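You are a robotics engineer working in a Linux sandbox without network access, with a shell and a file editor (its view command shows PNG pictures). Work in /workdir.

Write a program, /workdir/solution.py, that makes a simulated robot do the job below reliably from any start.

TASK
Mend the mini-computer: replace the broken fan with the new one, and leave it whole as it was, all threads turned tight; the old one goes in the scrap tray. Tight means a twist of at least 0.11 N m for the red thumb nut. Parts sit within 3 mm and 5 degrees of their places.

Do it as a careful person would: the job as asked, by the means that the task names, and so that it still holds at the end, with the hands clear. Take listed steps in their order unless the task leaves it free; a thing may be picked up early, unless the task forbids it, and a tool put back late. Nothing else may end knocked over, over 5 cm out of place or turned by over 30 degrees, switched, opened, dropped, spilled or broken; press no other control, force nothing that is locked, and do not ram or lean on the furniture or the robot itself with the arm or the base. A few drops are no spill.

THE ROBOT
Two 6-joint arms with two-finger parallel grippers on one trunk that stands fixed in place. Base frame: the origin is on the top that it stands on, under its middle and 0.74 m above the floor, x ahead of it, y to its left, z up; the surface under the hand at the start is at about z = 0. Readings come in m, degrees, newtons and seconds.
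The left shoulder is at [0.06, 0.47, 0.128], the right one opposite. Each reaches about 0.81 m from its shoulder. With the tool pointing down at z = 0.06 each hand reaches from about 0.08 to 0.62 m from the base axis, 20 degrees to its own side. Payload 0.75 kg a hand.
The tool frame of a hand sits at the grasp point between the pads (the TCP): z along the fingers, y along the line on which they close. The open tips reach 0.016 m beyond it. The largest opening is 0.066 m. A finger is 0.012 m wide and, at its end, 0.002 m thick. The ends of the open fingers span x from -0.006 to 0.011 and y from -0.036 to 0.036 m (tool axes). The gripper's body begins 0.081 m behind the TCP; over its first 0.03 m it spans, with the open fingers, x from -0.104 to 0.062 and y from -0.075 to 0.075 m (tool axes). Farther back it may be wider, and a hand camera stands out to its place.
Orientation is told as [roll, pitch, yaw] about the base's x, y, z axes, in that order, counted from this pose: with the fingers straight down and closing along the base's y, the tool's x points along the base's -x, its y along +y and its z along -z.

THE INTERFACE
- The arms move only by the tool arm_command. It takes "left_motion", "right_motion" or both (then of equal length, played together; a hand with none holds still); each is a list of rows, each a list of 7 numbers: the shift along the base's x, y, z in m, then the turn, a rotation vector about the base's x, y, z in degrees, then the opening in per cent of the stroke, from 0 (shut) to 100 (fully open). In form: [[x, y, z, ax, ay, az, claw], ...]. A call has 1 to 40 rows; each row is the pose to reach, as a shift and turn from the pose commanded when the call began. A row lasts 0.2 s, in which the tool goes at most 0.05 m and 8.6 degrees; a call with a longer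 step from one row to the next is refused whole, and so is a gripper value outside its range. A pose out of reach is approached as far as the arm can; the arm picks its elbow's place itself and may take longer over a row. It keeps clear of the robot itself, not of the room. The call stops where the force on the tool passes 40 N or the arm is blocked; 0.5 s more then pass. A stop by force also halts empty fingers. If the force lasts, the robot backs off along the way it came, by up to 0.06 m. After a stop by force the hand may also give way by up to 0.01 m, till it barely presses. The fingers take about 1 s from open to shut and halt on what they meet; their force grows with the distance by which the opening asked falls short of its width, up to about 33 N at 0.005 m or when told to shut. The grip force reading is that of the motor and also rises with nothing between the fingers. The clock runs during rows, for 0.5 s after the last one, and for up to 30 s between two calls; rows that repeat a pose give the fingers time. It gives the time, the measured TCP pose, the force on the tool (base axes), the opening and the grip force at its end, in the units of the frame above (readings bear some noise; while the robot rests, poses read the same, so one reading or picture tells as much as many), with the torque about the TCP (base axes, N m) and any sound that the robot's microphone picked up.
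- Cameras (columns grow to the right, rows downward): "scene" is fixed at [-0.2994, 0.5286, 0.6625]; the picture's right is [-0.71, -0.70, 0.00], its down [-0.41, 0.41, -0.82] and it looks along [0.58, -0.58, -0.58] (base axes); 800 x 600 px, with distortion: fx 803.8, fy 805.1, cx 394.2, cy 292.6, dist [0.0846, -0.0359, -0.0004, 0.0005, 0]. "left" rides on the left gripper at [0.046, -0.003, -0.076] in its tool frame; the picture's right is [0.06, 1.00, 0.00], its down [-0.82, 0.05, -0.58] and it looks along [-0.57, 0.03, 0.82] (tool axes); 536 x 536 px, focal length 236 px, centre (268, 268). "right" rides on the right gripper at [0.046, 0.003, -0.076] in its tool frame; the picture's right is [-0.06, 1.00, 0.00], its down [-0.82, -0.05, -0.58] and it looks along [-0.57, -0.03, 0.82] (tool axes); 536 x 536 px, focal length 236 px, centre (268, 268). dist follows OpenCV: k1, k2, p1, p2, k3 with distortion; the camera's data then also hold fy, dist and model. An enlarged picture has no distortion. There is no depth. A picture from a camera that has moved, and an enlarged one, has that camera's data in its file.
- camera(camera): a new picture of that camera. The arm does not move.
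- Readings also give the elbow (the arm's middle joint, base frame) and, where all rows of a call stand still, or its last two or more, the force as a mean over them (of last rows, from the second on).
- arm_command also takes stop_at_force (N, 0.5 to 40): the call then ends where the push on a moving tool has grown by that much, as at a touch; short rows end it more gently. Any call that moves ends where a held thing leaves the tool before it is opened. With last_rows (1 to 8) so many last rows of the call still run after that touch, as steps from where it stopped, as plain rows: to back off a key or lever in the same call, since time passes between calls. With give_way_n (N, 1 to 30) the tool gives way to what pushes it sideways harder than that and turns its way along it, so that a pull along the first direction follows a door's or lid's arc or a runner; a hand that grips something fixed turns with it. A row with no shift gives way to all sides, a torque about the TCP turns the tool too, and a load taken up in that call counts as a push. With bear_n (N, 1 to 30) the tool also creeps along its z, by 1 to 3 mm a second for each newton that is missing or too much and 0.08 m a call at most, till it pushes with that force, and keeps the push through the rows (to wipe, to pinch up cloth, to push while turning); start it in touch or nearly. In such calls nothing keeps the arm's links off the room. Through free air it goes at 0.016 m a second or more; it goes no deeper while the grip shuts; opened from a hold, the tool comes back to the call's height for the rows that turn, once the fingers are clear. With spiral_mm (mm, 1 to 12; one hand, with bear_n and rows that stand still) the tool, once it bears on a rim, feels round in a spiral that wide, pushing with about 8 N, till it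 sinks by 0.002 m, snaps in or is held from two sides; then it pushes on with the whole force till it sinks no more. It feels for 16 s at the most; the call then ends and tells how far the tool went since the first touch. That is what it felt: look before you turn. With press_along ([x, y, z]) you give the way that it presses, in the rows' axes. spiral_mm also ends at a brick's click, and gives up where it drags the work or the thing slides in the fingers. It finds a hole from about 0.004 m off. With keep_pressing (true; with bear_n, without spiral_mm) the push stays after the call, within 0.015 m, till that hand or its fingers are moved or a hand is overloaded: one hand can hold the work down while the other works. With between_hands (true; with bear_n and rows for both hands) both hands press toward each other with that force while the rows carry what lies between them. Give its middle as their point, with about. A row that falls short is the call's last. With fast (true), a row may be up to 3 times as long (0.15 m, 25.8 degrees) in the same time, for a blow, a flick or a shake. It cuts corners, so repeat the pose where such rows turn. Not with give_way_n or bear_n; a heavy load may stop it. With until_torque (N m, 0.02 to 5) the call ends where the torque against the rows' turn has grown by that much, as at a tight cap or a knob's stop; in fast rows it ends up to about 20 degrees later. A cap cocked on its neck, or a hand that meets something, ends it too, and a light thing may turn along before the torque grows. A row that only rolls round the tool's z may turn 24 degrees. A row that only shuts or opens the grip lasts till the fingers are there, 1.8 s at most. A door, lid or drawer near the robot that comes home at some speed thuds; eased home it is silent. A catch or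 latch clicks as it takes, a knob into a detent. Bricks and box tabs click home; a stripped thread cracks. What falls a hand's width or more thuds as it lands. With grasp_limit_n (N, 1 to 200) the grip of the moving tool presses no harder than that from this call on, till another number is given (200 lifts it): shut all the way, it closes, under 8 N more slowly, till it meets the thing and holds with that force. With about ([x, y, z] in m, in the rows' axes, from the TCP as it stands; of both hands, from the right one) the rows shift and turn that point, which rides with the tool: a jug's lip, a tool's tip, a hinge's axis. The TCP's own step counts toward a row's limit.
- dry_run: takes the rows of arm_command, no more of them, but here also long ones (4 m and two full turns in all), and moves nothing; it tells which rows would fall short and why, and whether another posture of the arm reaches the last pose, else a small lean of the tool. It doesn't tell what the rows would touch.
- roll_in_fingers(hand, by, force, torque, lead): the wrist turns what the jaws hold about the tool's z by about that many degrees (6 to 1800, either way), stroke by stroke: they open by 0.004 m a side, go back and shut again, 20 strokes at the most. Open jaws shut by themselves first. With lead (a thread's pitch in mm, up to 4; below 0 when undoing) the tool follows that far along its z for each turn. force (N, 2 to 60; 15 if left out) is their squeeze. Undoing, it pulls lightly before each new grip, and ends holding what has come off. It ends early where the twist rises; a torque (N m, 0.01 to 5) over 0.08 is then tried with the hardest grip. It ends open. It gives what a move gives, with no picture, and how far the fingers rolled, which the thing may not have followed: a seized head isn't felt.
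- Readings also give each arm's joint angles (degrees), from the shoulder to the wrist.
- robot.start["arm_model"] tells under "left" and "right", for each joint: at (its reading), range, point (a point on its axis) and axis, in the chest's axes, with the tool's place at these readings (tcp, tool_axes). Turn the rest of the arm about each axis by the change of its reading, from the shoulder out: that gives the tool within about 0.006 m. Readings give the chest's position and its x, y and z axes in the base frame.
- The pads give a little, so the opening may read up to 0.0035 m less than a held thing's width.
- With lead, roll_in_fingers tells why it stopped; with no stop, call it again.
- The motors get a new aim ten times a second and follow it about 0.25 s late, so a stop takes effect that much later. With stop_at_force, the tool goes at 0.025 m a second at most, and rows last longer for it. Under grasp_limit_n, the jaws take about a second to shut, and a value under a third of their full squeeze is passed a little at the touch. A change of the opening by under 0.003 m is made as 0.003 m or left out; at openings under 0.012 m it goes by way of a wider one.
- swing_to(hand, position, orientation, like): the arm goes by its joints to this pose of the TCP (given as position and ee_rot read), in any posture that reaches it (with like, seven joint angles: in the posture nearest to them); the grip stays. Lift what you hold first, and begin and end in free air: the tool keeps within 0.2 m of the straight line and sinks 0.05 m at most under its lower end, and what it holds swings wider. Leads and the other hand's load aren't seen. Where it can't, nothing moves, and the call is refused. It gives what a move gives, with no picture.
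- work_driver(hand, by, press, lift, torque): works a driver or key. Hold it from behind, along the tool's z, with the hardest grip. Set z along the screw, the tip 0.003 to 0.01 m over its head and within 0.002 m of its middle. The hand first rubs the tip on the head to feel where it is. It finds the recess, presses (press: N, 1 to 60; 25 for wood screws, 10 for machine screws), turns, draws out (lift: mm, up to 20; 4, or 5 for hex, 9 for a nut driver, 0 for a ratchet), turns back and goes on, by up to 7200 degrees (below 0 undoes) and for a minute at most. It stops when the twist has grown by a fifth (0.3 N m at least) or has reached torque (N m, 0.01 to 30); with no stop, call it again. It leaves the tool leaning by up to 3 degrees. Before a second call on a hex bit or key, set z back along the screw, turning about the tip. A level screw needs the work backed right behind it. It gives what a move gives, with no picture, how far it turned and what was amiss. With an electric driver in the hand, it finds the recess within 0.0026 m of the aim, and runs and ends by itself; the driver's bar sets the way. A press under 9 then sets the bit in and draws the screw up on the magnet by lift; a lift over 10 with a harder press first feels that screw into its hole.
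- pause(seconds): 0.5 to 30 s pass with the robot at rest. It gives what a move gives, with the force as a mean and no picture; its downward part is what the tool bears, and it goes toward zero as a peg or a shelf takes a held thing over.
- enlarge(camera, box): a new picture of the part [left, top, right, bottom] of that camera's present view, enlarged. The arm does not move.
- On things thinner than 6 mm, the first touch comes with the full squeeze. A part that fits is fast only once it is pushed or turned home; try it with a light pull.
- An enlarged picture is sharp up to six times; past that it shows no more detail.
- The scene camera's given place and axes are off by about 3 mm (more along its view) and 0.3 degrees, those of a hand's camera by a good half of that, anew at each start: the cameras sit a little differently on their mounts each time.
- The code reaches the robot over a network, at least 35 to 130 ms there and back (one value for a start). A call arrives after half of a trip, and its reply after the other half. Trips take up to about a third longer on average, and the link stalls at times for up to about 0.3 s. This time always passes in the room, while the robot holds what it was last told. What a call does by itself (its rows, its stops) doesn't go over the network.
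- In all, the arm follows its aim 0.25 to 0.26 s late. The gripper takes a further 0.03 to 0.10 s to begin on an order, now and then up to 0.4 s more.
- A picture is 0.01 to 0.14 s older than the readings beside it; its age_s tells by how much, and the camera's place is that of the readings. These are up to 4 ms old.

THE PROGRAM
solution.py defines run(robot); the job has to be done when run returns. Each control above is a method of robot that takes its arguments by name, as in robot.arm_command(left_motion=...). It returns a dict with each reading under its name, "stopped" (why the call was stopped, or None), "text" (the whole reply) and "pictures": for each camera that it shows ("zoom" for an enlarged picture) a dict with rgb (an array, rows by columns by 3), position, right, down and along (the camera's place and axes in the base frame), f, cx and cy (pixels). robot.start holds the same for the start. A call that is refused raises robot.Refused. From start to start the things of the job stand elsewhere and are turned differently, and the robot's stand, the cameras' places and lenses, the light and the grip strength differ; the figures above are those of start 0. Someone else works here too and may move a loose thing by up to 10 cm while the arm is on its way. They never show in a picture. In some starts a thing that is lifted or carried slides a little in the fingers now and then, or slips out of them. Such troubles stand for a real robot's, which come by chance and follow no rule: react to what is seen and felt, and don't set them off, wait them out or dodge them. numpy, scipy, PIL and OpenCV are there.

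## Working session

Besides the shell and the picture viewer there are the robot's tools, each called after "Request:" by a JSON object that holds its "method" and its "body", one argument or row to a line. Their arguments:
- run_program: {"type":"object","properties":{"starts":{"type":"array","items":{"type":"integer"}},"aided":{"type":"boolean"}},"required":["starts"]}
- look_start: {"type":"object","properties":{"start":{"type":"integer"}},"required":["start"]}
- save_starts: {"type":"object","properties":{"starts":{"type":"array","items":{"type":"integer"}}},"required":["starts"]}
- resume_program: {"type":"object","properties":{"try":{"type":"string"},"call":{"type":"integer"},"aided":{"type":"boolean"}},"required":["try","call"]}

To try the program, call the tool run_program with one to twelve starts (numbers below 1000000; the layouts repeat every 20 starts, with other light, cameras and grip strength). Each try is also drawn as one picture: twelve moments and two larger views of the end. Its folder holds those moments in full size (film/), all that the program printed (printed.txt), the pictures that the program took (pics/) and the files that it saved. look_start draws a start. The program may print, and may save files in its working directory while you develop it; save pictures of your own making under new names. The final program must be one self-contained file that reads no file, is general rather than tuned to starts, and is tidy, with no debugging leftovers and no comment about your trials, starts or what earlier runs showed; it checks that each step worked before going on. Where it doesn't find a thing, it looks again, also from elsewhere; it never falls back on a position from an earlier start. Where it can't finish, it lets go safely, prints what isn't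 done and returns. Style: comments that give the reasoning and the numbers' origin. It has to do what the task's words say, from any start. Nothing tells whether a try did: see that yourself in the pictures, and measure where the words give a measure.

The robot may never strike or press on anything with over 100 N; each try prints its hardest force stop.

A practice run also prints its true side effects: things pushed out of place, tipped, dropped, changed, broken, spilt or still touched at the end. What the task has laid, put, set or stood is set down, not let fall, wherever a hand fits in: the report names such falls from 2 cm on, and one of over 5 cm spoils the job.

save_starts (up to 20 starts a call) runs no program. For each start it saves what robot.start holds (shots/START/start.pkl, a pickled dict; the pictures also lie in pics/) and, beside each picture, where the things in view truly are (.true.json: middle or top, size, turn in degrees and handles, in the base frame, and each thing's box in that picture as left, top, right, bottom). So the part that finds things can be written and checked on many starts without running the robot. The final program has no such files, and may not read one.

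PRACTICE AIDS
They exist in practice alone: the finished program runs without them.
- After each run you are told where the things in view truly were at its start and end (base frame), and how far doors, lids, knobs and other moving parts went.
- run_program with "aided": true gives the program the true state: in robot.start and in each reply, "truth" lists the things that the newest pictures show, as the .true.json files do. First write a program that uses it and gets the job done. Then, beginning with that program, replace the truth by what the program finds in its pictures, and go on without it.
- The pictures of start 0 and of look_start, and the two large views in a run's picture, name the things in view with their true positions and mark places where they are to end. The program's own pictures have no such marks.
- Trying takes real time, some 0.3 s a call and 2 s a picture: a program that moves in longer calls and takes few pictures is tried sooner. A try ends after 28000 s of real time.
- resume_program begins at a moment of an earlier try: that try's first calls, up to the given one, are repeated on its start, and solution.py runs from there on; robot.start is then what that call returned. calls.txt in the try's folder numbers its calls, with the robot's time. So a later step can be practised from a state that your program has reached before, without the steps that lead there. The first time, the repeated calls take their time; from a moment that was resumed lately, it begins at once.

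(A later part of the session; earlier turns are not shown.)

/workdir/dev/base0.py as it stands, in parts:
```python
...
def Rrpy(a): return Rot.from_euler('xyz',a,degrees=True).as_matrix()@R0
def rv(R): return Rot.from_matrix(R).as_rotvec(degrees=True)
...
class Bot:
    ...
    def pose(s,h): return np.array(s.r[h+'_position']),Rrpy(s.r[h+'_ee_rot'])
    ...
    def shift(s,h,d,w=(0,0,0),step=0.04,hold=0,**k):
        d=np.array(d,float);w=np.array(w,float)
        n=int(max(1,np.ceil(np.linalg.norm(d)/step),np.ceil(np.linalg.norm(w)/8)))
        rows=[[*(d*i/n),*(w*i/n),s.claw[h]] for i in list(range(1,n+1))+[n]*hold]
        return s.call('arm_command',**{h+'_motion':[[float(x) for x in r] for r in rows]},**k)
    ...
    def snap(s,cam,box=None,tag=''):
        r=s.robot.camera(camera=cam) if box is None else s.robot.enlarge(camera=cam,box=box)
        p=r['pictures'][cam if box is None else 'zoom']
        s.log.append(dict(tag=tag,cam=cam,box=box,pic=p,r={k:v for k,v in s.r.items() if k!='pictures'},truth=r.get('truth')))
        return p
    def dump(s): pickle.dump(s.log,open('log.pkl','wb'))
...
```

View /workdir/runs/003_start0/pics/005_left.png

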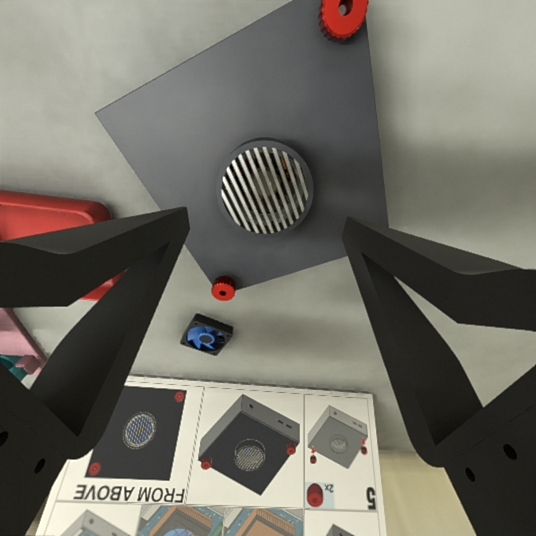

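View /workdir/runs/003_start0/pics/006_zoom.png

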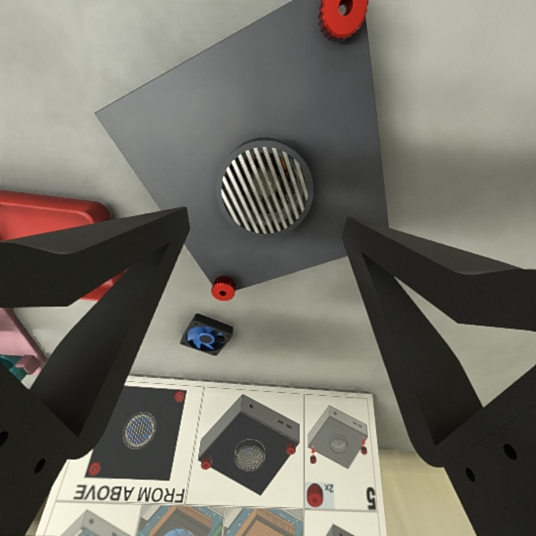

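View /workdir/runs/003_start0/pics/007_zoom.png

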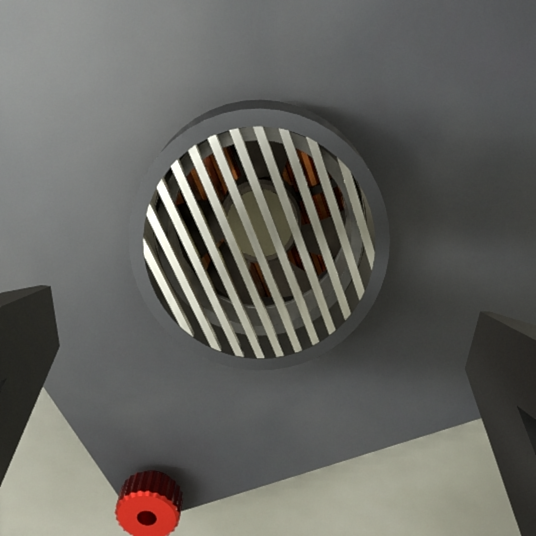

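View /workdir/runs/003_start0/film.png

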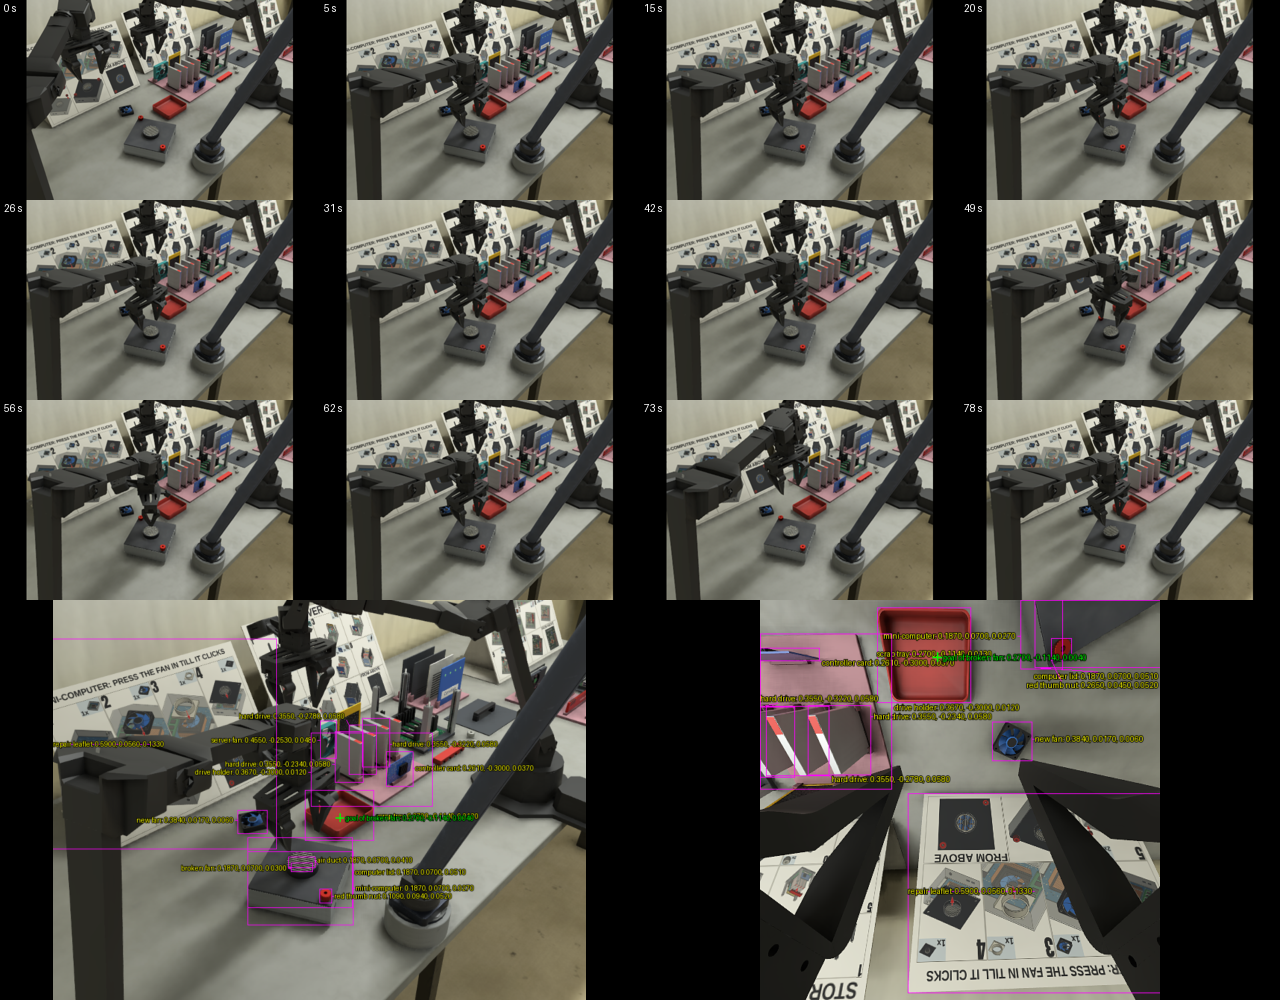

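```bash
cd /workdir; cat > dev/fit0.py <<'E'
import numpy as np, cv2
from scipy.spatial.transform import Rotation as Rot
from scipy.ndimage import map_coordinates
def T_of(R,p):
    T=np.eye(4);T[:3,:3]=R;T[:3,3]=p;return T
def Tz(x,y,z,yaw): return T_of(Rot.from_euler('z',yaw,degrees=True).as_matrix(),[x,y,z])
def camT(p):
    M=np.c_[p['right'],p['down'],p['along']];u,_,v=np.linalg.svd(M);return T_of(u@v,p['position'])
def app(T,P): return P@T[:3,:3].T+T[:3,3]
def proj(p,Pc):
    x=Pc[:,:2]/Pc[:,2:]
    if 'dist' in p:
        k1,k2,p1,p2,k3=p['dist'];r2=(x**2).sum(1);a,b=x.T
        g=1+k1*r2+k2*r2**2+k3*r2**3
        x=np.c_[a*g+2*p1*a*b+p2*(r2+2*a*a),b*g+p1*(r2+2*b*b)+2*p2*a*b]
    return x*[p['f'],p.get('fy',p['f'])]+[p['cx']-0.5,p['cy']-0.5]
def square(h,z,n=40,m=0.95):
    s=np.linspace(-m,m,n)*h;P=[];O=[]
    for a in range(4):
        c,si=np.cos(a*np.pi/2),np.sin(a*np.pi/2);o=np.array([c,si,0]);t=np.array([-si,c,0])
        P.append(o*h+s[:,None]*t+[0,0,z]);O.append(np.tile(o,(n,1)))
    return np.vstack(P),np.vstack(O)
def circle(r,z,n=48,c=(0,0)):
    a=np.arange(n)*2*np.pi/n;O=np.c_[np.cos(a),np.sin(a),0*a];return O*r+[c[0],c[1],z],O
def fit(p,X,edges,ranges=(12,6,3,2),show=None,prior=None):
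    """X: object->camera. edges: list of (P,O,channel weights)"""
    img=cv2.GaussianBlur(p['rgb'].astype(np.float32),(0,0),0.7);img=np.log(img+15);H,W=img.shape[:2]
    P=np.vstack([e[0] for e in edges]);O=np.vstack([e[1] for e in edges]);C=np.vstack([np.tile(e[2],(len(e[0]),1)) for e in edges])
    Tn=np.cross([0,0,1],O)
    for rg in ranges:
        u=proj(p,app(X,P));t=proj(p,app(X,P+1e-4*Tn))-u;t/=np.linalg.norm(t,axis=1)[:,None]
        n=np.c_[t[:,1],-t[:,0]];n*=np.sign(((proj(p,app(X,P+1e-4*O))-u)*n).sum(1))[:,None]
        s=np.arange(-rg-1,rg+1.01,0.5)
        pts=u[:,None]+s[None,:,None]*n[:,None]
        pr=sum(sum(map_coordinates(img[...,c],[pts[...,1]+k*t[:,1:],pts[...,0]+k*t[:,:1]],order=1,mode='nearest') for k in(-1,0,1))*C[:,c:c+1] for c in range(3))/3
        g=pr[:,2:]-pr[:,:-2];ss=s[1:-1]
        i=np.argmax((g*np.exp(-0.5*(ss/rg)**2))[:,1:-1],1)+1;k=np.arange(len(i))
        a,b,c=g[k,i-1],g[k,i],g[k,i+1];d=ss[i]+0.5*np.clip(0.5*(a-c)/np.minimum(a-2*b+c,-1e-9),-1,1)
        ok=(b>0.03)&(b>=a)&(b>=c)&(u[:,0]>2)&(u[:,0]<W-3)&(u[:,1]>2)&(u[:,1]<H-3)
        q=u+d[:,None]*n
        for it in range(8):
            def res(X): return ((proj(p,app(X,P))-q)*n).sum(1)
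            r=res(X);J=np.zeros((len(r),6))
            def upd(X,v): return X@T_of(Rot.from_rotvec(v[3:]).as_matrix(),v[:3])
            for j in range(6):
                v=np.zeros(6);v[j]=1e-6;J[:,j]=(res(upd(X,v))-r)/1e-6
            sc=max(0.25,rg*0.5*0.7**it);w=ok/(1+(r/sc)**2)**2
            X=upd(X,-np.linalg.solve(J.T@(J*w[:,None])+np.diag([1e4]*3+[1e2]*3),J.T@(w*r)))
    r=res(X);inl=ok&(abs(r)<0.7)
    if show:
        im=cv2.resize(p['rgb'][:,:,::-1],None,fx=2,fy=2,interpolation=cv2.INTER_CUBIC)
        for a,b in zip(proj(p,app(X,P)),inl): cv2.circle(im,(int(a[0]*2+1),int(a[1]*2+1)),1,(0,255,0) if b else (255,0,255),-1)
        cv2.imwrite(show,im)
    return X,inl,r
def back(p,X,uv,z):
    d=np.array([(uv[0]+.5-p['cx'])/p['f'],(uv[1]+.5-p['cy'])/p['f'],1]);Y=np.linalg.inv(X);d=Y[:3,:3]@d;o=Y[:3,3]
    return o+d*(z-o[2])/d[2]
E
cat > w/a.py <<'E'
import sys;sys.path.insert(0,'dev')
from fit0 import *;from base0 import *
L=pickle.load(open('runs/003_start0/log.pkl','rb'))
W=Tz(0.187,0.07,0,-62)
gray=np.array([1,1,1])/3;red=np.array([-1,.5,.5])/2
E=[(*square(0.07,0.045),gray),(*circle(0.009,0.059,24,(.058,.058)),red),(*circle(0.009,0.059,24,(-.058,-.058)),red),(*circle(0.022,0.059),-gray)]
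D=np.eye(4)
for i,l in enumerate(L):
    if l['cam']!='left' or i==2: continue
    p=l['pic'];C=camT(p);Tr=T_of(Rrpy(l['r']['left_ee_rot']),l['r']['left_position']);M=np.linalg.inv(Tr)@C
    X=np.linalg.inv(Tr@D@M)@W
    X,inl,r=fit(p,X,E,ranges=(25,20,12,6,3,2),show=f'w/f{i}.png')
    Tt=W@np.linalg.inv(X)@np.linalg.inv(M);D=np.linalg.inv(Tr)@Tt
    print(i,l['tag'],inl.sum(),r[inl].std().round(2),(Tt[:3,3]-Tr[:3,3])*1000,rv(Tt[:3,:3]@Tr[:3,:3].T),l['r']['left_joint angles'],l['r']['left_ft_force'])
E
python3 w/a.py
```

```text
0 a 131 0.2 [1.8546 0.988  1.0714] [ 0.1572 -0.452   3.0294] [72.3, 14.3, 0.0, 92.3, 0.1, 73.5, 72.2] [-0.5, 1.2, -0.3]
1 a 125 0.18 [1.7403 1.0741 1.0356] [ 0.1058 -0.5198  3.0455] [72.3, 14.3, 0.0, 92.3, 0.1, 73.5, 72.2] [-0.5, 1.2, -0.3]
4 s01 123 0.17 [1.9305 0.9653 1.2777] [ 0.2578 -0.3949  2.9889] [71.2, 14.5, 0.0, 92.3, 0.1, 73.5, 71.2] [-1.2, 2.2, -0.4]
5 s0-1 126 0.16 [1.8392 1.2267 1.2687] [ 0.1516 -0.4953  3.0357] [71.9, 14.5, 0.0, 92.5, 0.1, 73.5, 71.9] [1.0, -2.2, 1.3]
6 s11 123 0.17 [1.8063 1.1829 1.0846] [ 0.1709 -0.4469  3.0263] [71.9, 14.1, 0.0, 94.5, 0.1, 72.9, 71.9] [2.6, -6.9, -1.4]
7 s1-1 124 0.21 [1.6669 0.9099 1.0665] [ 0.1518 -0.604   3.0621] [72.0, 14.0, 0.0, 93.2, 0.1, 73.5, 72.1] [-1.2, 4.3, -0.6]
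8 s21 127 0.18 [1.7332 1.0191 1.0232] [ 0.1768 -0.5802  3.0581] [72.0, 14.1, 0.0, 92.0, 0.1, 74.8, 72.1] [-0.7, 2.8, -0.7]
9 s2-1 127 0.18 [1.8931 1.2287 1.2432] [ 0.1513 -0.4692  3.0504] [72.1, 14.2, 0.0, 92.2, 0.1, 73.9, 72.2] [0.4, -0.8, 2.3]
10 y-90 130 0.2 [ 1.5298 -1.0358  1.2514] [ 0.3679 -0.175   2.9932] [72.2, 14.7, 0.0, 91.8, 0.4, 74.1, -18.0] [-0.5, 3.7, -1.3]
11 y-45 139 0.21 [2.0436 0.1732 1.2077] [ 0.1056 -0.4066  3.0389] [72.8, 14.7, 0.0, 91.7, -0.3, 74.2, 28.0] [-0.4, 1.2, -1.1]
12 y45 130 0.16 [1.2932 1.3514 1.0446] [ 0.4738 -0.2126  3.0143] [72.6, 14.7, 0.0, 91.5, -0.1, 73.8, 117.7] [1.7, -4.0, 1.5]
13 y90 131 0.2 [0.4482 2.2788 1.3085] [ 0.0866 -0.3384  2.8494] [72.6, 14.6, 0.0, 91.9, -0.2, 74.0, 162.5] [1.2, -5.8, 1.1]
14 y0 126 0.2 [2.0116 1.2323 1.0337] [ 0.142  -0.3755  3.0473] [72.1, 14.6, 0.0, 91.7, 0.3, 73.8, 72.2] [1.1, -3.7, 1.0]
15 d[0.05, 0, 0] 106 0.28 [1.2887 1.8787 1.71  ] [-0.0755 -0.7319  2.8374] [66.3, 17.6, 0.0, 87.1, 0.0, 75.2, 65.9] [-3.2, 5.3, -1.0]
16 d[0, 0.05, 0] 108 0.23 [1.952  1.3695 1.3588] [ 0.1125 -0.1485  2.9771] [69.8, 5.8, 0.0, 104.0, 0.2, 70.3, 70.0] [2.9, -5.8, -0.7]
17 d[0, 0, 0.05] 155 0.2 [ 0.698  -0.0945  0.5429] [ 0.4276 -0.7875  3.1176] [72.5, 12.3, 0.0, 84.9, 0.0, 82.4, 72.6] [-2.5, 5.8, -2.0]
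18 d[0, -0.05, 0] 127 0.26 [2.6406 2.5364 2.2652] [-0.7973 -0.2431  3.1452] [74.4, 23.8, 0.0, 77.6, -0.1, 78.9, 74.1] [-1.8, 6.0, -0.8]
19 d[0, 0, 0.12] 147 0.25 [ 1.6716 -1.9557  1.006 ] [ 0.821  -0.3295  3.1245] [72.2, 12.2, 0.0, 71.7, 0.1, 96.2, 72.4] [0.4, -1.1, -2.3]
20 d[0, 0, -0.03] 114 0.18 [2.0222 1.5446 1.3304] [-0.0412 -0.3824  3.0105] [72.3, 16.0, 0.0, 96.1, 0.1, 68.1, 72.1] [-1.5, 4.7, 0.0]
21 d[0, 0, 0] 126 0.16 [1.8014 1.2079 0.9586] [ 0.1342 -0.4656  3.0446] [72.4, 14.4, 0.0, 91.6, 0.0, 74.2, 72.3] [1.2, -2.7, -2.3]
```

View /workdir/w/f0.png

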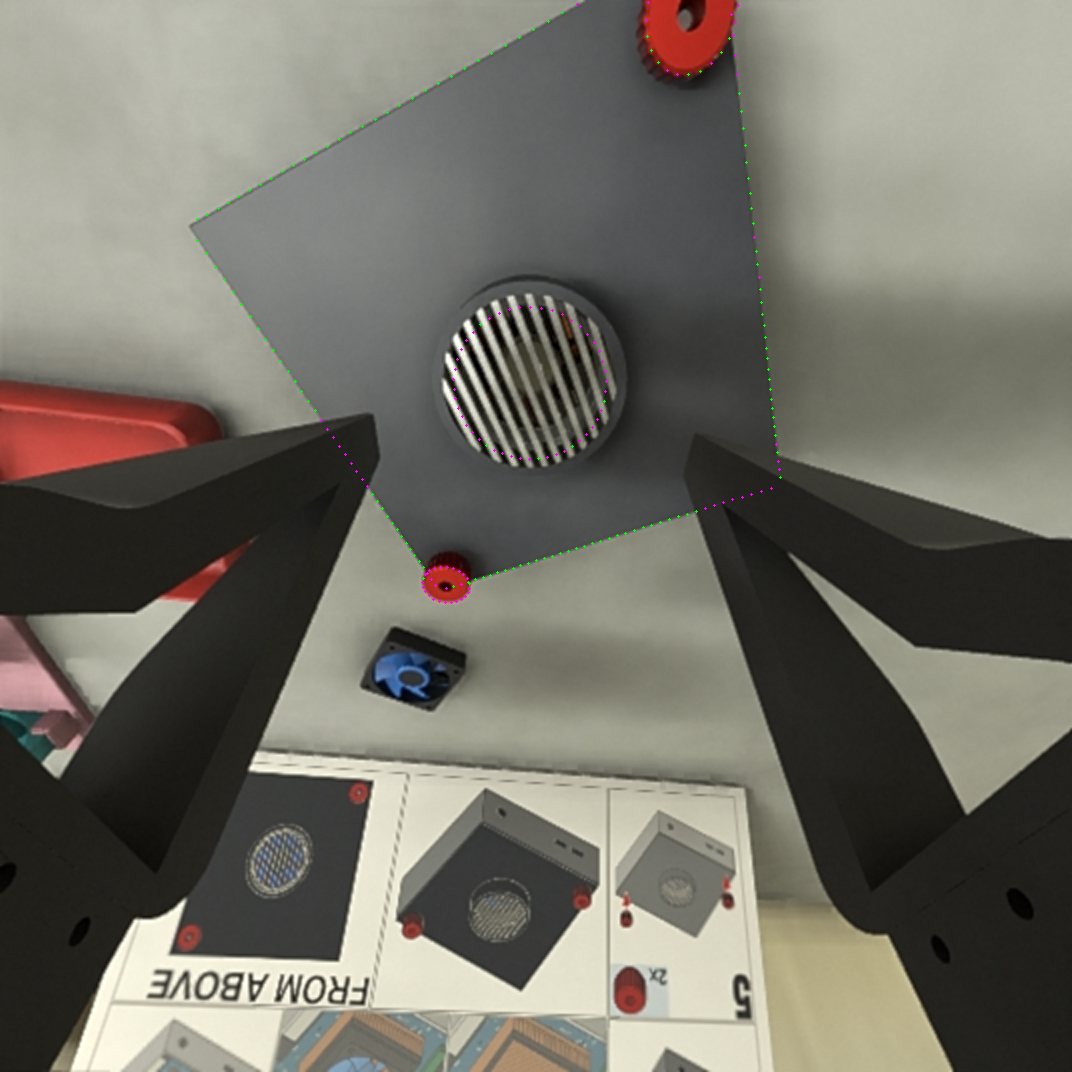

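```bash
cd /workdir; cat > dev/kin0.py <<'E'
class Kin:
    def __init__(s,start,h):
        m=start['arm_model'][h];k=[i for i,r in enumerate(m['range']) if r[1]>r[0]];s.k=k
        s.at=np.array(m['at'])[k];s.rng=np.array(m['range'])[k]
        s.ax=np.array(m['axis'])[k];s.ax/=np.linalg.norm(s.ax,axis=1)[:,None]
        o=np.array(start['chest position']);s.pt=np.array(m['point'])[k]+o
        u,_,v=np.linalg.svd(np.array(m['tool_axes']).T);s.T0=T_of(u@v,np.array(m['tcp'])+o)
    def fk(s,q,jac=False):
        T=np.eye(4);A=[];P=[]
        Rs=Rot.from_rotvec(s.ax*np.radians(q-s.at)[:,None]).as_matrix()
        for R,a,p in zip(Rs,s.ax,s.pt):
            A.append(T[:3,:3]@a);P.append(T[:3,:3]@p+T[:3,3]);T=T@T_of(R,p-R@p)
        T=T@s.T0
        if not jac: return T
        A=np.array(A);return T,np.vstack([np.cross(A,T[:3,3]-np.array(P)).T,A.T])*np.pi/180
    def ik(s,G,q):
        q=np.array(q,float)
        for i in range(40):
            T,J=s.fk(q,True);e=np.r_[G[:3,3]-T[:3,3],Rot.from_matrix(G[:3,:3]@T[:3,:3].T).as_rotvec()]
            if abs(e).max()<1e-6: break
            d=np.linalg.solve(J.T@J+1e-9*np.eye(6),J.T@e);q=np.clip(q+d*min(1,15/abs(d).max()),*s.rng.T)
        return q,abs(e).max()
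E
cat dev/base0.py dev/fit0.py dev/kin0.py > solution.py; cat >> solution.py <<'E'
def run(robot):
    b=Bot(robot);K={h:Kin(robot.start,h) for h in('left','right')}
    tr={t['name']:t for t in robot.start['truth']};c=np.array(tr['mini-computer']['centre']);c[2]=0.13
    cmd={h:T_of(b.pose(h)[1],b.pose(h)[0]) for h in K};mv=[]
    def go(h,G):
        C=cmd[h];b.shift(h,G[:3,3]-C[:3,3],rv(G[:3,:3]@C[:3,:3].T));cmd[h]=G
        q0=np.array(b.r[h+'_joint angles'])[K[h].k]
        qr,_=K[h].ik(T_of(b.pose(h)[1],b.pose(h)[0]),q0);qc,_=K[h].ik(G,q0)
        mv.append((h,qc,qr,q0,b.r[h+'_ft_force'],b.r[h+'_torque'],b.r['stopped']))
        return qc
    home={'left':T_of(Rrpy([0,0,0]),[0.3,0.42,0.25]),'right':T_of(Rrpy([0,0,0]),[0.3,-0.42,0.25])}
    for h in K: go(h,home[h])
    b.snap('scene',tag='home')
    for h in K:
        sh=np.array([0.06,0.47 if h=='left' else -0.47])
        if np.linalg.norm(c[:2]-sh)>0.57: continue
        go(h,T_of(Rrpy([0,0,0]),c+[0,0,0.06])) 
        for yaw,d in ((0,[0,0,0]),(-60,[0,0,0]),(60,[0,0,0]),(0,[0,0,-0.035]),(0,[-0.05,0,0.0]),(0,[0,0.05*np.sign(sh[1]),0.03])):
            q=go(h,T_of(Rrpy([0,0,yaw]),c+d));b.snap(h,tag=f'y{yaw} {d}')
        for sg in (1,-1):
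            for i in range(12):
                q=q+sg*0.2*np.array([1,1,-1,1,1,1]);go(h,K[h].fk(q))
        for cl in (75,50,25,0,100):
            b.claw[h]=cl;b.shift(h,[0,0,0],hold=5);b.snap(h,tag=f'claw{cl}')
        go(h,T_of(Rrpy([0,0,0]),c+[0,0,0.08]));go(h,home[h])
    b.dump();pickle.dump((mv,robot.start),open('mv.pkl','wb'))
E
```

```text
(no output)
```

Request:
{"method": "run_program", "body": {
  "starts": [1,2,4,11,13,18],
  "aided": true
}}

```text
start 1: the program ran to its end; ended at 48 s after 52 calls; force stops 0; side effects: none; picture: runs/004_start1/film.png
truly, at the start (base frame, m): mini-computer middle [0.319, 0.28, 0.027], turned -56.0 degrees; air duct middle [0.319, 0.28, 0.041], turned -56.0 degrees; computer lid middle [0.319, 0.28, 0.051], turned -56.0 degrees; new fan middle [0.293, 0.008, 0.006], turned -80.0 degrees; red thumb nut middle [0.238, 0.296, 0.052], turned -56.0 degrees; red thumb nut middle [0.399, 0.265, 0.052], turned -56.0 degrees; broken fan middle [0.319, 0.28, 0.03], turned -56.0 degrees; scrap tray top [0.413, 0.046, 0.004], turned -47.0 degrees; hard drive middle [0.355, -0.134, 0.058], turned -90.0 degrees; hard drive middle [0.355, -0.178, 0.058], turned -90.0 degrees; scrap tray middle [0.413, 0.046, 0.013], turned -47.0 degrees; controller card middle [0.261, -0.2, 0.037], turned -90.0 degrees; hard drive middle [0.355, -0.222, 0.058], turned -90.0 degrees; server fan middle [0.455, -0.153, 0.048], turned -90.0 degrees; drive holder middle [0.368, -0.2, 0.012], turned -90.0 degrees; hard drive middle [0.355, -0.266, 0.058], turned -90.0 degrees
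truly, at the end (base frame, m): mini-computer middle [0.319, 0.28, 0.027], turned -56.0 degrees; air duct middle [0.319, 0.28, 0.041], turned -56.0 degrees; computer lid middle [0.319, 0.28, 0.051], turned -56.0 degrees; new fan middle [0.293, 0.008, 0.006], turned -80.0 degrees; red thumb nut middle [0.238, 0.296, 0.052], turned -56.0 degrees; red thumb nut middle [0.399, 0.265, 0.052], turned -56.0 degrees; broken fan middle [0.319, 0.28, 0.03], turned -56.0 degrees; scrap tray top [0.413, 0.046, 0.004], turned -47.0 degrees; server frame middle [0.38, -0.405, 0.068], turned -90.0 degrees; drive comb middle [0.25, -0.375, 0.008], turned -90.0 degrees; hard drive middle [0.355, -0.266, 0.058], turned -90.0 degrees; hard drive middle [0.355, -0.222, 0.058], turned -90.0 degrees; front panel middle [0.412, -0.615, 0.064], turned -90.0 degrees; dust screen middle [0.455, -0.247, 0.056], turned -90.0 degrees; controller card middle [0.261, -0.2, 0.037], turned -90.0 degrees; vented panel middle [0.449, -0.615, 0.064], turned -90.0 degrees

start 2: the program ran to its end; ended at 101 s after 101 calls; force stops 0; side effects: none; picture: runs/004_start2/film.png
truly, at the start (base frame, m): mini-computer middle [0.345, 0.019, 0.027], turned -68.0 degrees; air duct middle [0.345, 0.019, 0.041], turned -68.0 degrees; computer lid middle [0.345, 0.019, 0.051], turned -68.0 degrees; new fan middle [0.312, -0.158, 0.006], turned -97.0 degrees; red thumb nut middle [0.27, 0.05, 0.052], turned -68.0 degrees; red thumb nut middle [0.421, -0.013, 0.052], turned -68.0 degrees; broken fan middle [0.345, 0.019, 0.03], turned -68.0 degrees; scrap tray top [0.156, -0.14, 0.004], turned 60.0 degrees; hard drive middle [0.305, -0.334, 0.058], turned -90.0 degrees; scrap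 tray middle [0.156, -0.14, 0.013], turned 60.0 degrees; repair leaflet middle [0.568, -0.062, 0.133], turned -94.0 degrees; server fan middle [0.405, -0.353, 0.048], turned -90.0 degrees; hard drive middle [0.305, -0.378, 0.058], turned -90.0 degrees; hard drive middle [0.305, -0.422, 0.058], turned -90.0 degrees; controller card middle [0.211, -0.4, 0.037], turned -90.0 degrees; drive holder middle [0.318, -0.4, 0.012], turned -90.0 degrees
truly, at the end (base frame, m): mini-computer middle [0.345, 0.019, 0.027], turned -68.0 degrees; air duct middle [0.345, 0.019, 0.041], turned -68.0 degrees; computer lid middle [0.345, 0.019, 0.051], turned -68.0 degrees; new fan middle [0.312, -0.158, 0.006], turned -97.0 degrees; red thumb nut middle [0.27, 0.05, 0.052], turned -68.0 degrees; red thumb nut middle [0.421, -0.013, 0.052], turned -68.0 degrees; broken fan middle [0.345, 0.019, 0.03], turned -68.0 degrees; scrap tray top [0.156, -0.14, 0.004], turned 60.0 degrees; hard drive middle [0.305, -0.466, 0.058], turned -90.0 degrees; hard drive middle [0.305, -0.422, 0.058], turned -90.0 degrees; hard drive middle [0.305, -0.378, 0.058], turned -90.0 degrees; dust screen middle [0.405, -0.447, 0.056], turned -90.0 degrees; hard drive middle [0.305, -0.334, 0.058], turned -90.0 degrees; controller card middle [0.211, -0.4, 0.037], turned -90.0 degrees; server fan middle [0.405, -0.353, 0.048], turned -90.0 degrees; drive holder middle [0.318, -0.4, 0.012], turned -90.0 degrees

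start 4: the program ran to its end; ended at 101 s after 101 calls; force stops 0; side effects: none; picture: runs/004_start4/film.png
truly, at the start (base frame, m): mini-computer middle [0.191, -0.054, 0.027], turned -111.0 degrees; air duct middle [0.191, -0.054, 0.041], turned -111.0 degrees; computer lid middle [0.191, -0.054, 0.051], turned -111.0 degrees; new fan middle [0.296, -0.205, 0.006], turned 66.0 degrees; red thumb nut middle [0.158, 0.021, 0.052], turned -111.0 degrees; red thumb nut middle [0.225, -0.129, 0.052], turned -111.0 degrees; broken fan middle [0.191, -0.054, 0.03], turned -111.0 degrees; scrap tray top [0.38, -0.023, 0.004], turned -35.0 degrees; hard drive middle [0.355, -0.334, 0.058], turned -90.0 degrees; hard drive middle [0.355, -0.378, 0.058], turned -90.0 degrees; server fan middle [0.455, -0.353, 0.048], turned -90.0 degrees; hard drive middle [0.355, -0.422, 0.058], turned -90.0 degrees; scrap tray middle [0.38, -0.023, 0.013], turned -35.0 degrees; controller card middle [0.261, -0.4, 0.037], turned -90.0 degrees; drive holder middle [0.367, -0.4, 0.012], turned -90.0 degrees; hard drive middle [0.355, -0.466, 0.058], turned -90.0 degrees
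truly, at the end (base frame, m): mini-computer middle [0.191, -0.054, 0.027], turned -111.0 degrees; air duct middle [0.191, -0.054, 0.041], turned -111.0 degrees; computer lid middle [0.191, -0.054, 0.051], turned -111.0 degrees; new fan middle [0.296, -0.205, 0.006], turned 66.0 degrees; red thumb nut middle [0.158, 0.021, 0.052], turned -111.0 degrees; red thumb nut middle [0.225, -0.129, 0.052], turned -111.0 degrees; broken fan middle [0.191, -0.054, 0.03], turned -111.0 degrees; scrap tray top [0.38, -0.023, 0.004], turned -35.0 degrees; hard drive middle [0.355, -0.422, 0.058], turned -90.0 degrees; hard drive middle [0.355, -0.378, 0.058], turned -90.0 degrees; hard drive middle [0.355, -0.466, 0.058], turned -90.0 degrees; controller card middle [0.261, -0.4, 0.037], turned -90.0 degrees; hard drive middle [0.355, -0.334, 0.058], turned -90.0 degrees; dust screen middle [0.455, -0.447, 0.056], turned -90.0 degrees; drive holder middle [0.367, -0.4, 0.012], turned -90.0 degrees; server fan middle [0.455, -0.353, 0.048], turned -90.0 degrees

start 11: the program ran to its end; ended at 52 s after 52 calls; force stops 0; side effects: none; picture: runs/004_start11/film.png
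truly, at the start (base frame, m): mini-computer middle [0.365, 0.049, 0.027], turned -120.0 degrees; air duct middle [0.365, 0.049, 0.041], turned -120.0 degrees; computer lid middle [0.365, 0.049, 0.051], turned -120.0 degrees; new fan middle [0.193, -0.065, 0.006], turned 76.0 degrees; red thumb nut middle [0.344, 0.128, 0.052], turned -120.0 degrees; red thumb nut middle [0.386, -0.031, 0.052], turned -120.0 degrees; broken fan middle [0.365, 0.049, 0.03], turned -120.0 degrees; scrap tray top [0.387, -0.151, 0.004], turned 155.0 degrees; scrap tray middle [0.387, -0.151, 0.013], turned 155.0 degrees; hard drive middle [0.355, -0.284, 0.058], turned -90.0 degrees; hard drive middle [0.355, -0.328, 0.058], turned -90.0 degrees; server fan middle [0.455, -0.303, 0.048], turned -90.0 degrees; repair leaflet middle [0.603, -0.002, 0.133], turned -85.0 degrees; hard drive middle [0.355, -0.372, 0.058], turned -90.0 degrees; controller card middle [0.261, -0.35, 0.037], turned -90.0 degrees; drive holder middle [0.367, -0.35, 0.012], turned -90.0 degrees
truly, at the end (base frame, m): mini-computer middle [0.365, 0.049, 0.027], turned -120.0 degrees; air duct middle [0.365, 0.049, 0.041], turned -120.0 degrees; computer lid middle [0.365, 0.049, 0.051], turned -120.0 degrees; new fan middle [0.193, -0.065, 0.006], turned 76.0 degrees; red thumb nut middle [0.344, 0.128, 0.052], turned -120.0 degrees; red thumb nut middle [0.386, -0.031, 0.052], turned -120.0 degrees; broken fan middle [0.365, 0.049, 0.03], turned -120.0 degrees; scrap tray top [0.387, -0.151, 0.004], turned 155.0 degrees; hard drive middle [0.355, -0.416, 0.058], turned -90.0 degrees; hard drive middle [0.355, -0.372, 0.058], turned -90.0 degrees; hard drive middle [0.355, -0.328, 0.058], turned -90.0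 degrees; controller card middle [0.261, -0.35, 0.037], turned -90.0 degrees; hard drive middle [0.355, -0.284, 0.058], turned -90.0 degrees; dust screen middle [0.455, -0.397, 0.056], turned -90.0 degrees; drive holder middle [0.367, -0.35, 0.012], turned -90.0 degrees; drive comb middle [0.25, -0.525, 0.008], turned -90.0 degrees

start 13: the program ran to its end; ended at 103 s after 101 calls; force stops 0; side effects: none; picture: runs/004_start13/film.png
truly, at the start (base frame, m): mini-computer middle [0.252, -0.011, 0.027], turned -73.0 degrees; air duct middle [0.252, -0.011, 0.041], turned -73.0 degrees; computer lid middle [0.252, -0.011, 0.051], turned -73.0 degrees; new fan middle [0.315, -0.155, 0.006], turned -10.0 degrees; red thumb nut middle [0.179, 0.028, 0.052], turned -73.0 degrees; red thumb nut middle [0.324, -0.05, 0.052], turned -73.0 degrees; broken fan middle [0.252, -0.011, 0.03], turned -73.0 degrees; scrap tray top [0.219, 0.189, 0.004], turned 166.0 degrees; hard drive middle [0.355, -0.284, 0.058], turned -90.0 degrees; hard drive middle [0.355, -0.328, 0.058], turned -90.0 degrees; server fan middle [0.455, -0.303, 0.048], turned -90.0 degrees; scrap tray middle [0.219, 0.189, 0.013], turned 166.0 degrees; hard drive middle [0.355, -0.372, 0.058], turned -90.0 degrees; controller card middle [0.261, -0.35, 0.037], turned -90.0 degrees; drive holder middle [0.367, -0.35, 0.012], turned -90.0 degrees; repair leaflet middle [0.612, 0.053, 0.133], turned -87.0 degrees
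truly, at the end (base frame, m): mini-computer middle [0.252, -0.011, 0.027], turned -73.0 degrees; air duct middle [0.252, -0.011, 0.041], turned -73.0 degrees; computer lid middle [0.252, -0.011, 0.051], turned -73.0 degrees; new fan middle [0.315, -0.155, 0.006], turned -10.0 degrees; red thumb nut middle [0.179, 0.028, 0.052], turned -73.0 degrees; red thumb nut middle [0.324, -0.05, 0.052], turned -73.0 degrees; broken fan middle [0.252, -0.011, 0.03], turned -73.0 degrees; scrap tray top [0.219, 0.189, 0.004], turned 166.0 degrees; hard drive middle [0.355, -0.416, 0.058], turned -90.0 degrees; hard drive middle [0.355, -0.372, 0.058], turned -90.0 degrees; hard drive middle [0.355, -0.328, 0.058], turned -90.0 degrees; controller card middle [0.261, -0.35, 0.037], turned -90.0 degrees; hard drive middle [0.355, -0.284, 0.058], turned -90.0 degrees; dust screen middle [0.455, -0.397, 0.056], turned -90.0 degrees; drive holder middle [0.367, -0.35, 0.012], turned -90.0 degrees; drive comb middle [0.25, -0.525, 0.008], turned -90.0 degrees

start 18: the program ran to its end; ended at 52 s after 52 calls; force stops 0; side effects: none; picture: runs/004_start18/film.png
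truly, at the start (base frame, m): mini-computer middle [0.374, -0.028, 0.027], turned -27.0 degrees; air duct middle [0.374, -0.028, 0.041], turned -27.0 degrees; computer lid middle [0.374, -0.028, 0.051], turned -27.0 degrees; new fan middle [0.203, -0.094, 0.006], turned -29.0 degrees; red thumb nut middle [0.296, -0.052, 0.052], turned -27.0 degrees; red thumb nut middle [0.452, -0.003, 0.052], turned -27.0 degrees; broken fan middle [0.374, -0.028, 0.03], turned -27.0 degrees; scrap tray top [0.362, -0.229, 0.004], turned 95.0 degrees; hard drive middle [0.355, -0.334, 0.058], turned -90.0 degrees; hard drive middle [0.355, -0.378, 0.058], turned -90.0 degrees; scrap tray middle [0.362, -0.229, 0.013], turned 95.0 degrees; hard drive middle [0.355, -0.422, 0.058], turned -90.0 degrees; server fan middle [0.455, -0.353, 0.048], turned -90.0 degrees; controller card middle [0.261, -0.4, 0.037], turned -90.0 degrees; hard drive middle [0.355, -0.466, 0.058], turned -90.0 degrees; drive holder middle [0.368, -0.4, 0.012], turned -90.0 degrees
truly, at the end (base frame, m): mini-computer middle [0.374, -0.028, 0.027], turned -27.0 degrees; air duct middle [0.374, -0.028, 0.041], turned -27.0 degrees; computer lid middle [0.374, -0.028, 0.051], turned -27.0 degrees; new fan middle [0.203, -0.094, 0.006], turned -29.0 degrees; red thumb nut middle [0.296, -0.052, 0.052], turned -27.0 degrees; red thumb nut middle [0.452, -0.003, 0.052], turned -27.0 degrees; broken fan middle [0.374, -0.028, 0.03], turned -27.0 degrees; scrap tray top [0.362, -0.229, 0.004], turned 95.0 degrees; hard drive middle [0.355, -0.422, 0.058], turned -90.0 degrees; hard drive middle [0.355, -0.378, 0.058], turned -90.0 degrees; hard drive middle [0.355, -0.466, 0.058], turned -90.0 degrees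; controller card middle [0.261, -0.4, 0.037], turned -90.0 degrees; hard drive middle [0.355, -0.334, 0.058], turned -90.0 degrees; dust screen middle [0.455, -0.447, 0.056], turned -90.0 degrees; drive holder middle [0.368, -0.4, 0.012], turned -90.0 degrees; server fan middle [0.455, -0.353, 0.048], turned -90.0 degrees
```

```bash
ls /workdir/runs
```

```text
002_start6
003_start0
004_start1
004_start11
004_start13
004_start18
004_start2
004_start4
```

```bash
cd /workdir; cat > w/a.py <<'E'
import sys;sys.path.insert(0,'dev')
from fit0 import *;from base0 import *
exec(open('dev/kin0.py').read())
np.set_printoptions(precision=2)
gray=np.array([1,1,1])/3;red=np.array([-1,.5,.5])/2
E=[(*square(0.07,0.045),gray),(*circle(0.009,0.059,24,(.058,.058)),red),(*circle(0.009,0.059,24,(-.058,-.058)),red)]
for s in (1,2,4,11,13,18):
  L=pickle.load(open(f'runs/004_start{s}/log.pkl','rb'));mv,st=pickle.load(open(f'runs/004_start{s}/mv.pkl','rb'))
  t=[t for t in st['truth'] if t['name']=='mini-computer'][0]
  W=Tz(*t['centre'][:2],0,t['yaw']);Ds={'left':np.eye(4),'right':np.eye(4)}
  for i,l in enumerate(L):
    h=l['cam']
    if l['tag'][0]!='y': continue
    p=l['pic'];C=camT(p);Tr=T_of(Rrpy(l['r'][h+'_ee_rot']),l['r'][h+'_position']);M=np.linalg.inv(Tr)@C
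    X=np.linalg.inv(Tr@Ds[h]@M)@W
    X,inl,r=fit(p,X,E,ranges=(25,20,12,6,3,2))
    Tt=W@np.linalg.inv(X)@np.linalg.inv(M)
    if inl.sum()>80: Ds[h]=np.linalg.inv(Tr)@Tt
    print(s,h[0],l['tag'][:22].ljust(22),inl.sum(),(Tt[:3,3]-Tr[:3,3])*1000,rv(Tt[:3,:3]@Tr[:3,:3].T))
E
python3 w/a.py
cat > w/b.py <<'E'
import pickle,numpy as np
np.set_printoptions(precision=2,suppress=True,linewidth=200)
for s in (2,13):
  mv,st=pickle.load(open(f'runs/004_start{s}/mv.pkl','rb'))
  for m in mv[2:33 if s==2 else 10]: print(s,m[0][0],m[1]-m[2],m[2],abs(m[2]-m[3]).max().round(2))
E
python3 w/b.py
```

```text
1 l y0 [0, 0, 0]           131 [ 4.42  3.65 -0.21] [ 3.49  0.77 -1.68]
1 l y-60 [0, 0, 0]         122 [ 3.98  2.07 -1.4 ] [ 3.57  0.61 -1.68]
1 l y60 [0, 0, 0]          122 [ 3.72  4.64 -0.79] [ 3.31  0.9  -1.88]
1 l y0 [0, 0, -0.035]      110 [ 4.7   3.89 -0.82] [ 3.31  0.93 -1.85]
1 l y0 [-0.05, 0, 0.0]     141 [ 7.06  3.96 -0.79] [ 3.26  0.59 -1.84]
1 l y0 [0, np.float64(0.05 114 [ 1.    2.59 -0.87] [ 3.67  0.13 -1.37]
2 l y0 [0, 0, 0]           129 [-0.23  0.31  0.98] [-0.32  0.74 -2.42]
2 l y-60 [0, 0, 0]         115 [-0.47  0.04  0.68] [-0.44  0.74 -2.52]
2 l y60 [0, 0, 0]          117 [-0.41  1.84  1.13] [-0.59  0.86 -2.72]
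2 l y0 [0, 0, -0.035]      110 [0.21 0.77 1.09] [-0.4   0.9  -2.39]
2 l y0 [-0.05, 0, 0.0]     126 [0.18 1.59 1.1 ] [-0.63  0.94 -2.49]
2 l y0 [0, np.float64(0.05 136 [-0.49  0.68  1.21] [-0.5   0.62 -2.38]
2 r y0 [0, 0, 0]           128 [-1.17  4.13  0.43] [ 0.86 -2.14 -0.68]
2 r y-60 [0, 0, 0]         104 [-2.91  3.19  0.24] [ 0.82 -2.72 -0.63]
2 r y60 [0, 0, 0]          136 [-2.44  5.12 -0.17] [ 0.85 -2.48 -0.66]
2 r y0 [0, 0, -0.035]      107 [-1.5   4.55  0.33] [ 0.61 -2.14 -0.43]
2 r y0 [-0.05, 0, 0.0]     132 [-1.53  6.15  0.68] [ 0.45 -2.18 -0.55]
2 r y0 [0, np.float64(-0.0 130 [-1.1   4.18  0.53] [ 0.57 -2.26 -0.6 ]
4 l y0 [0, 0, 0]           117 [-1.07  1.96  4.26] [ 0.13 -0.23 -0.06]
4 l y-60 [0, 0, 0]         113 [0.83 3.56 4.65] [ 0.1  -0.24 -0.08]
4 l y60 [0, 0, 0]          137 [-0.68 -0.22  4.42] [ 0.13 -0.14 -0.09]
4 l y0 [0, 0, -0.035]      102 [-1.3   2.12  4.26] [ 0.15 -0.3  -0.07]
4 l y0 [-0.05, 0, 0.0]     103 [-0.35  2.59  4.84] [-0.16  0.08  0.04]
4 l y0 [0, np.float64(0.05 95 [-1.22  3.13  3.32] [-0.43 -0.44  0.04]
4 r y0 [0, 0, 0]           125 [ 4.04 -0.85  1.6 ] [-0.37 -1.61  5.09]
4 r y-60 [0, 0, 0]         116 [ 3.95 -1.15  1.49] [-0.65 -1.6   5.12]
4 r y60 [0, 0, 0]          139 [ 3.8  -0.15  1.25] [-0.35 -1.32  5.05]
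4 r y0 [0, 0, -0.035]      107 [ 4.41 -0.55  1.73] [-0.42 -1.24  5.15]
4 r y0 [-0.05, 0, 0.0]     120 [5.2  0.05 1.71] [-0.52 -1.03  5.2 ]
4 r y0 [0, np.float64(-0.0 136 [ 4.36 -0.84  1.55] [-0.44 -1.56  5.08]
11 l y0 [0, 0, 0]           135 [-0.25  4.34  1.46] [-2.31  3.71  0.82]
11 l y-60 [0, 0, 0]         123 [-0.88  2.47  1.88] [-1.98  4.11  0.86]
11 l y60 [0, 0, 0]          156 [-0.65  6.19  1.49] [-2.29  3.73  0.76]
11 l y0 [0, 0, -0.035]      113 [0.31 3.96 1.52] [-2.2   3.79  1.19]
11 l y0 [-0.05, 0, 0.0]     115 [-0.3   3.9   1.52] [-2.08  3.95  1.18]
11 l y0 [0, np.float64(0.05 111 [-0.85  4.42  0.71] [-2.87  3.76  0.96]
13 l y0 [0, 0, 0]           115 [ 9.39  2.6  -1.75] [ 1.53 -2.65 -0.13]
13 l y-60 [0, 0, 0]         131 [ 8.55 -2.1  -3.07] [ 1.57 -2.36 -0.13]
13 l y60 [0, 0, 0]          117 [ 6.44  5.53 -2.04] [ 1.72 -2.74 -0.36]
13 l y0 [0, 0, -0.035]      102 [ 9.4   2.6  -2.44] [ 1.42 -2.59 -0.28]
13 l y0 [-0.05, 0, 0.0]     135 [10.47  2.63 -2.3 ] [ 0.86 -2.74 -0.39]
13 l y0 [0, np.float64(0.05 97 [10.41  1.93 -2.53] [ 1.53 -2.63 -0.17]
13 r y0 [0, 0, 0]           121 [ 3.28  1.23 -3.91] [-0.69 -1.72 -0.34]
13 r y-60 [0, 0, 0]         124 [ 3.78 -2.49 -4.56] [-0.35 -1.81 -0.27]
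13 r y60 [0, 0, 0]          120 [ 0.61  2.18 -4.8 ] [-0.62 -1.65 -0.47]
13 r y0 [0, 0, -0.035]      113 [ 3.72  1.25 -4.35] [-0.86 -1.63 -0.25]
13 r y0 [-0.05, 0, 0.0]     130 [ 3.7   1.77 -5.05] [-0.82 -1.68 -0.33]
13 r y0 [0, np.float64(-0.0 127 [ 3.58  1.28 -4.7 ] [-0.49 -1.6  -0.53]
18 r y0 [0, 0, 0]           139 [-1.43  1.95  3.49] [ 1.75  0.43 -0.12]
18 r y-60 [0, 0, 0]         108 [-1.61  1.37  2.75] [ 1.84  0.58 -0.07]
18 r y60 [0, 0, 0]          134 [-1.66  2.84  3.8 ] [ 1.68  0.49 -0.15]
18 r y0 [0, 0, -0.035]      117 [-1.56  2.37  3.58] [ 1.75  0.45 -0.24]
18 r y0 [-0.05, 0, 0.0]     131 [-1.48  1.88  3.9 ] [ 1.8   0.59 -0.22]
18 r y0 [0, np.float64(-0.0 153 [-0.99  2.3   3.37] [ 1.73  0.22 -0.23]
2 l [ 0.07  0.77 -1.69 -0.06  1.    0.25] [ 57.62  40.72  35.45   0.1  103.78  57.4 ] 0.08
2 l [ 0.04 -1.2  -0.15  0.    0.04  0.25] [57.65 39.74 50.82  0.04 90.78 57.39] 0.06
2 l [ 0.36 -0.61  0.06 -0.95 -0.5   0.34] [57.34 39.16 50.59  0.95 91.34 -2.69] 0.19
2 l [-0.31 -0.59 -0.27  1.05 -0.36 -0.11] [ 57.99  39.1   51.01  -1.    91.11 117.74] 0.21
2 l [-0.21 -0.17 -0.5   0.18  0.19 -0.43] [57.9  39.12 57.14 -0.14 84.25 58.06] 0.06
2 l [-0.29 -1.21  0.42  0.23  0.12 -0.2 ] [62.74 33.16 61.71 -0.19 85.82 62.6 ] 0.11
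2 l [-0.02 -1.09  0.42  0.18  0.07 -0.42] [54.59 28.75 63.14 -0.14 88.75 54.95] 0.14
2 l [-0.14 -0.87 -0.03  0.25  0.16 -0.14] [54.92 28.73 63.39 -0.01 88.85 54.86] 0.09
2 l [-0.09 -0.7  -0.19  0.23  0.31 -0.09] [55.07 28.76 63.34  0.21 88.9  55.01] 0.06
2 l [ 0.07 -0.52 -0.33  0.21  0.08  0.08] [55.11 28.79 63.28  0.43 89.33 55.04] 0.09
2 l [-0.02 -0.13 -0.79  0.35  0.44 -0.  ] [55.39 28.59 63.54  0.49 89.18 55.32] 0.24
2 l [ 0.07 -0.08 -0.49  0.38  0.18  0.09] [55.51 28.74 63.05  0.66 89.63 55.43] 0.13
2 l [ 0.02  0.16 -0.76  0.3   0.46  0.04] [55.76 28.7  63.12  0.94 89.55 55.68] 0.12
2 l [-0.04  0.4  -1.03  0.57  0.75 -0.02] [56.02 28.66 63.19  0.87 89.46 55.94] 0.09
2 l [ 0.15  0.51 -0.83  0.16  0.48  0.18] [56.02 28.76 62.79  1.48 89.93 55.95] 0.09
2 l [-0.06  0.64 -0.9   0.36  0.62  0.07] [56.43 28.82 62.66  1.48 89.99 56.26] 0.07
2 l [ 0.11  0.85 -1.25  0.03  0.85  0.14] [56.46 28.81 62.81  2.01 89.96 56.38] 0.14
2 l [ 0.09  0.56 -0.77  0.16  0.23  0.21] [56.69 29.3  62.12  2.08 90.79 56.51] 0.09
2 l [ 0.02  0.86 -1.1   0.3   0.55  0.04] [56.96 29.2  62.25  2.14 90.66 56.88] 0.15
2 l [-0.12  0.64 -0.87  0.1   0.35 -0.09] [56.9  29.22 62.23  2.14 90.66 56.82] 0.14
2 l [-0.2   0.33 -0.35 -0.02 -0.02 -0.28] [56.77 29.33 61.9   2.06 90.83 56.8 ] 0.07
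2 l [-0.06  0.13 -0.17 -0.2   0.16 -0.13] [56.43 29.33 61.93  2.04 90.45 56.46] 0.05
2 l [ 0.03 -0.09 -0.01 -0.4   0.01 -0.05] [56.15 29.35 61.97  2.04 90.4  56.17] 0.1
2 l [-0.12 -0.23 -0.29 -0.07  0.33 -0.19] [56.1  29.29 62.45  1.51 89.88 56.11] 0.15
2 l [-0.04 -0.45 -0.03 -0.26  0.09 -0.11] [55.82 29.31 62.39  1.5  89.92 55.83] 0.08
2 l [-0.25 -0.71  0.3   0.04 -0.2  -0.32] [55.82 29.37 62.26  1.   90.01 55.84] 0.14
2 l [-0.11 -0.82  0.28 -0.21 -0.19 -0.28] [55.48 29.29 62.48  1.05 89.8  55.61] 0.1
2 l [-0.22 -1.02 -0.16  0.01  0.16 -0.39] [55.4  29.28 63.11  0.63 89.25 55.52] 0.07
2 l [-0.22 -0.97 -0.23 -0.24  0.07 -0.39] [55.19 29.04 63.39  0.68 89.14 55.31] 0.09
2 l [-0.14 -1.02 -0.17 -0.22  0.24 -0.32] [54.91 28.88 63.52  0.46 88.77 55.04] 0.06
2 l [-0.14 -1.11  0.01 -0.19 -0.01 -0.32] [54.71 28.78 63.54  0.23 88.82 54.85] 0.06
13 l [-0.3   0.98 -2.26  0.3   1.08  0.05] [68.5  34.44 46.92 -0.25 98.86 68.12] 0.12
13 l [-0.3  -0.82 -0.52  0.35  0.19 -0.12] [68.51 35.09 58.67 -0.3  87.41 68.28] 0.13
13 l [ 0.04 -0.64 -1.12 -0.5   0.42 -0.23] [68.17 34.94 59.23  0.51 87.22  8.4 ] 0.08
13 l [-0.39 -0.71 -0.09  0.89 -0.81 -0.34] [ 68.6   34.96  58.27  -0.85  88.34 128.51] 0.13
13 l [-0.28  0.12 -0.5   0.46  0.02 -0.75] [68.49 34.98 63.94 -0.42 81.46 68.91] 0.08
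13 l [-0.49 -1.19 -0.34  0.46  0.31 -0.24] [74.01 31.48 65.28 -0.41 84.48 73.72] 0.12
13 l [-0.21 -1.05 -0.43  0.44  0.47 -0.75] [66.16 24.17 71.29 -0.39 85.57 66.65] 0.09
13 l [-0.16 -0.65 -0.85  0.46  0.62 -0.38] [66.32 23.97 71.52 -0.21 85.62 66.49] 0.11
```

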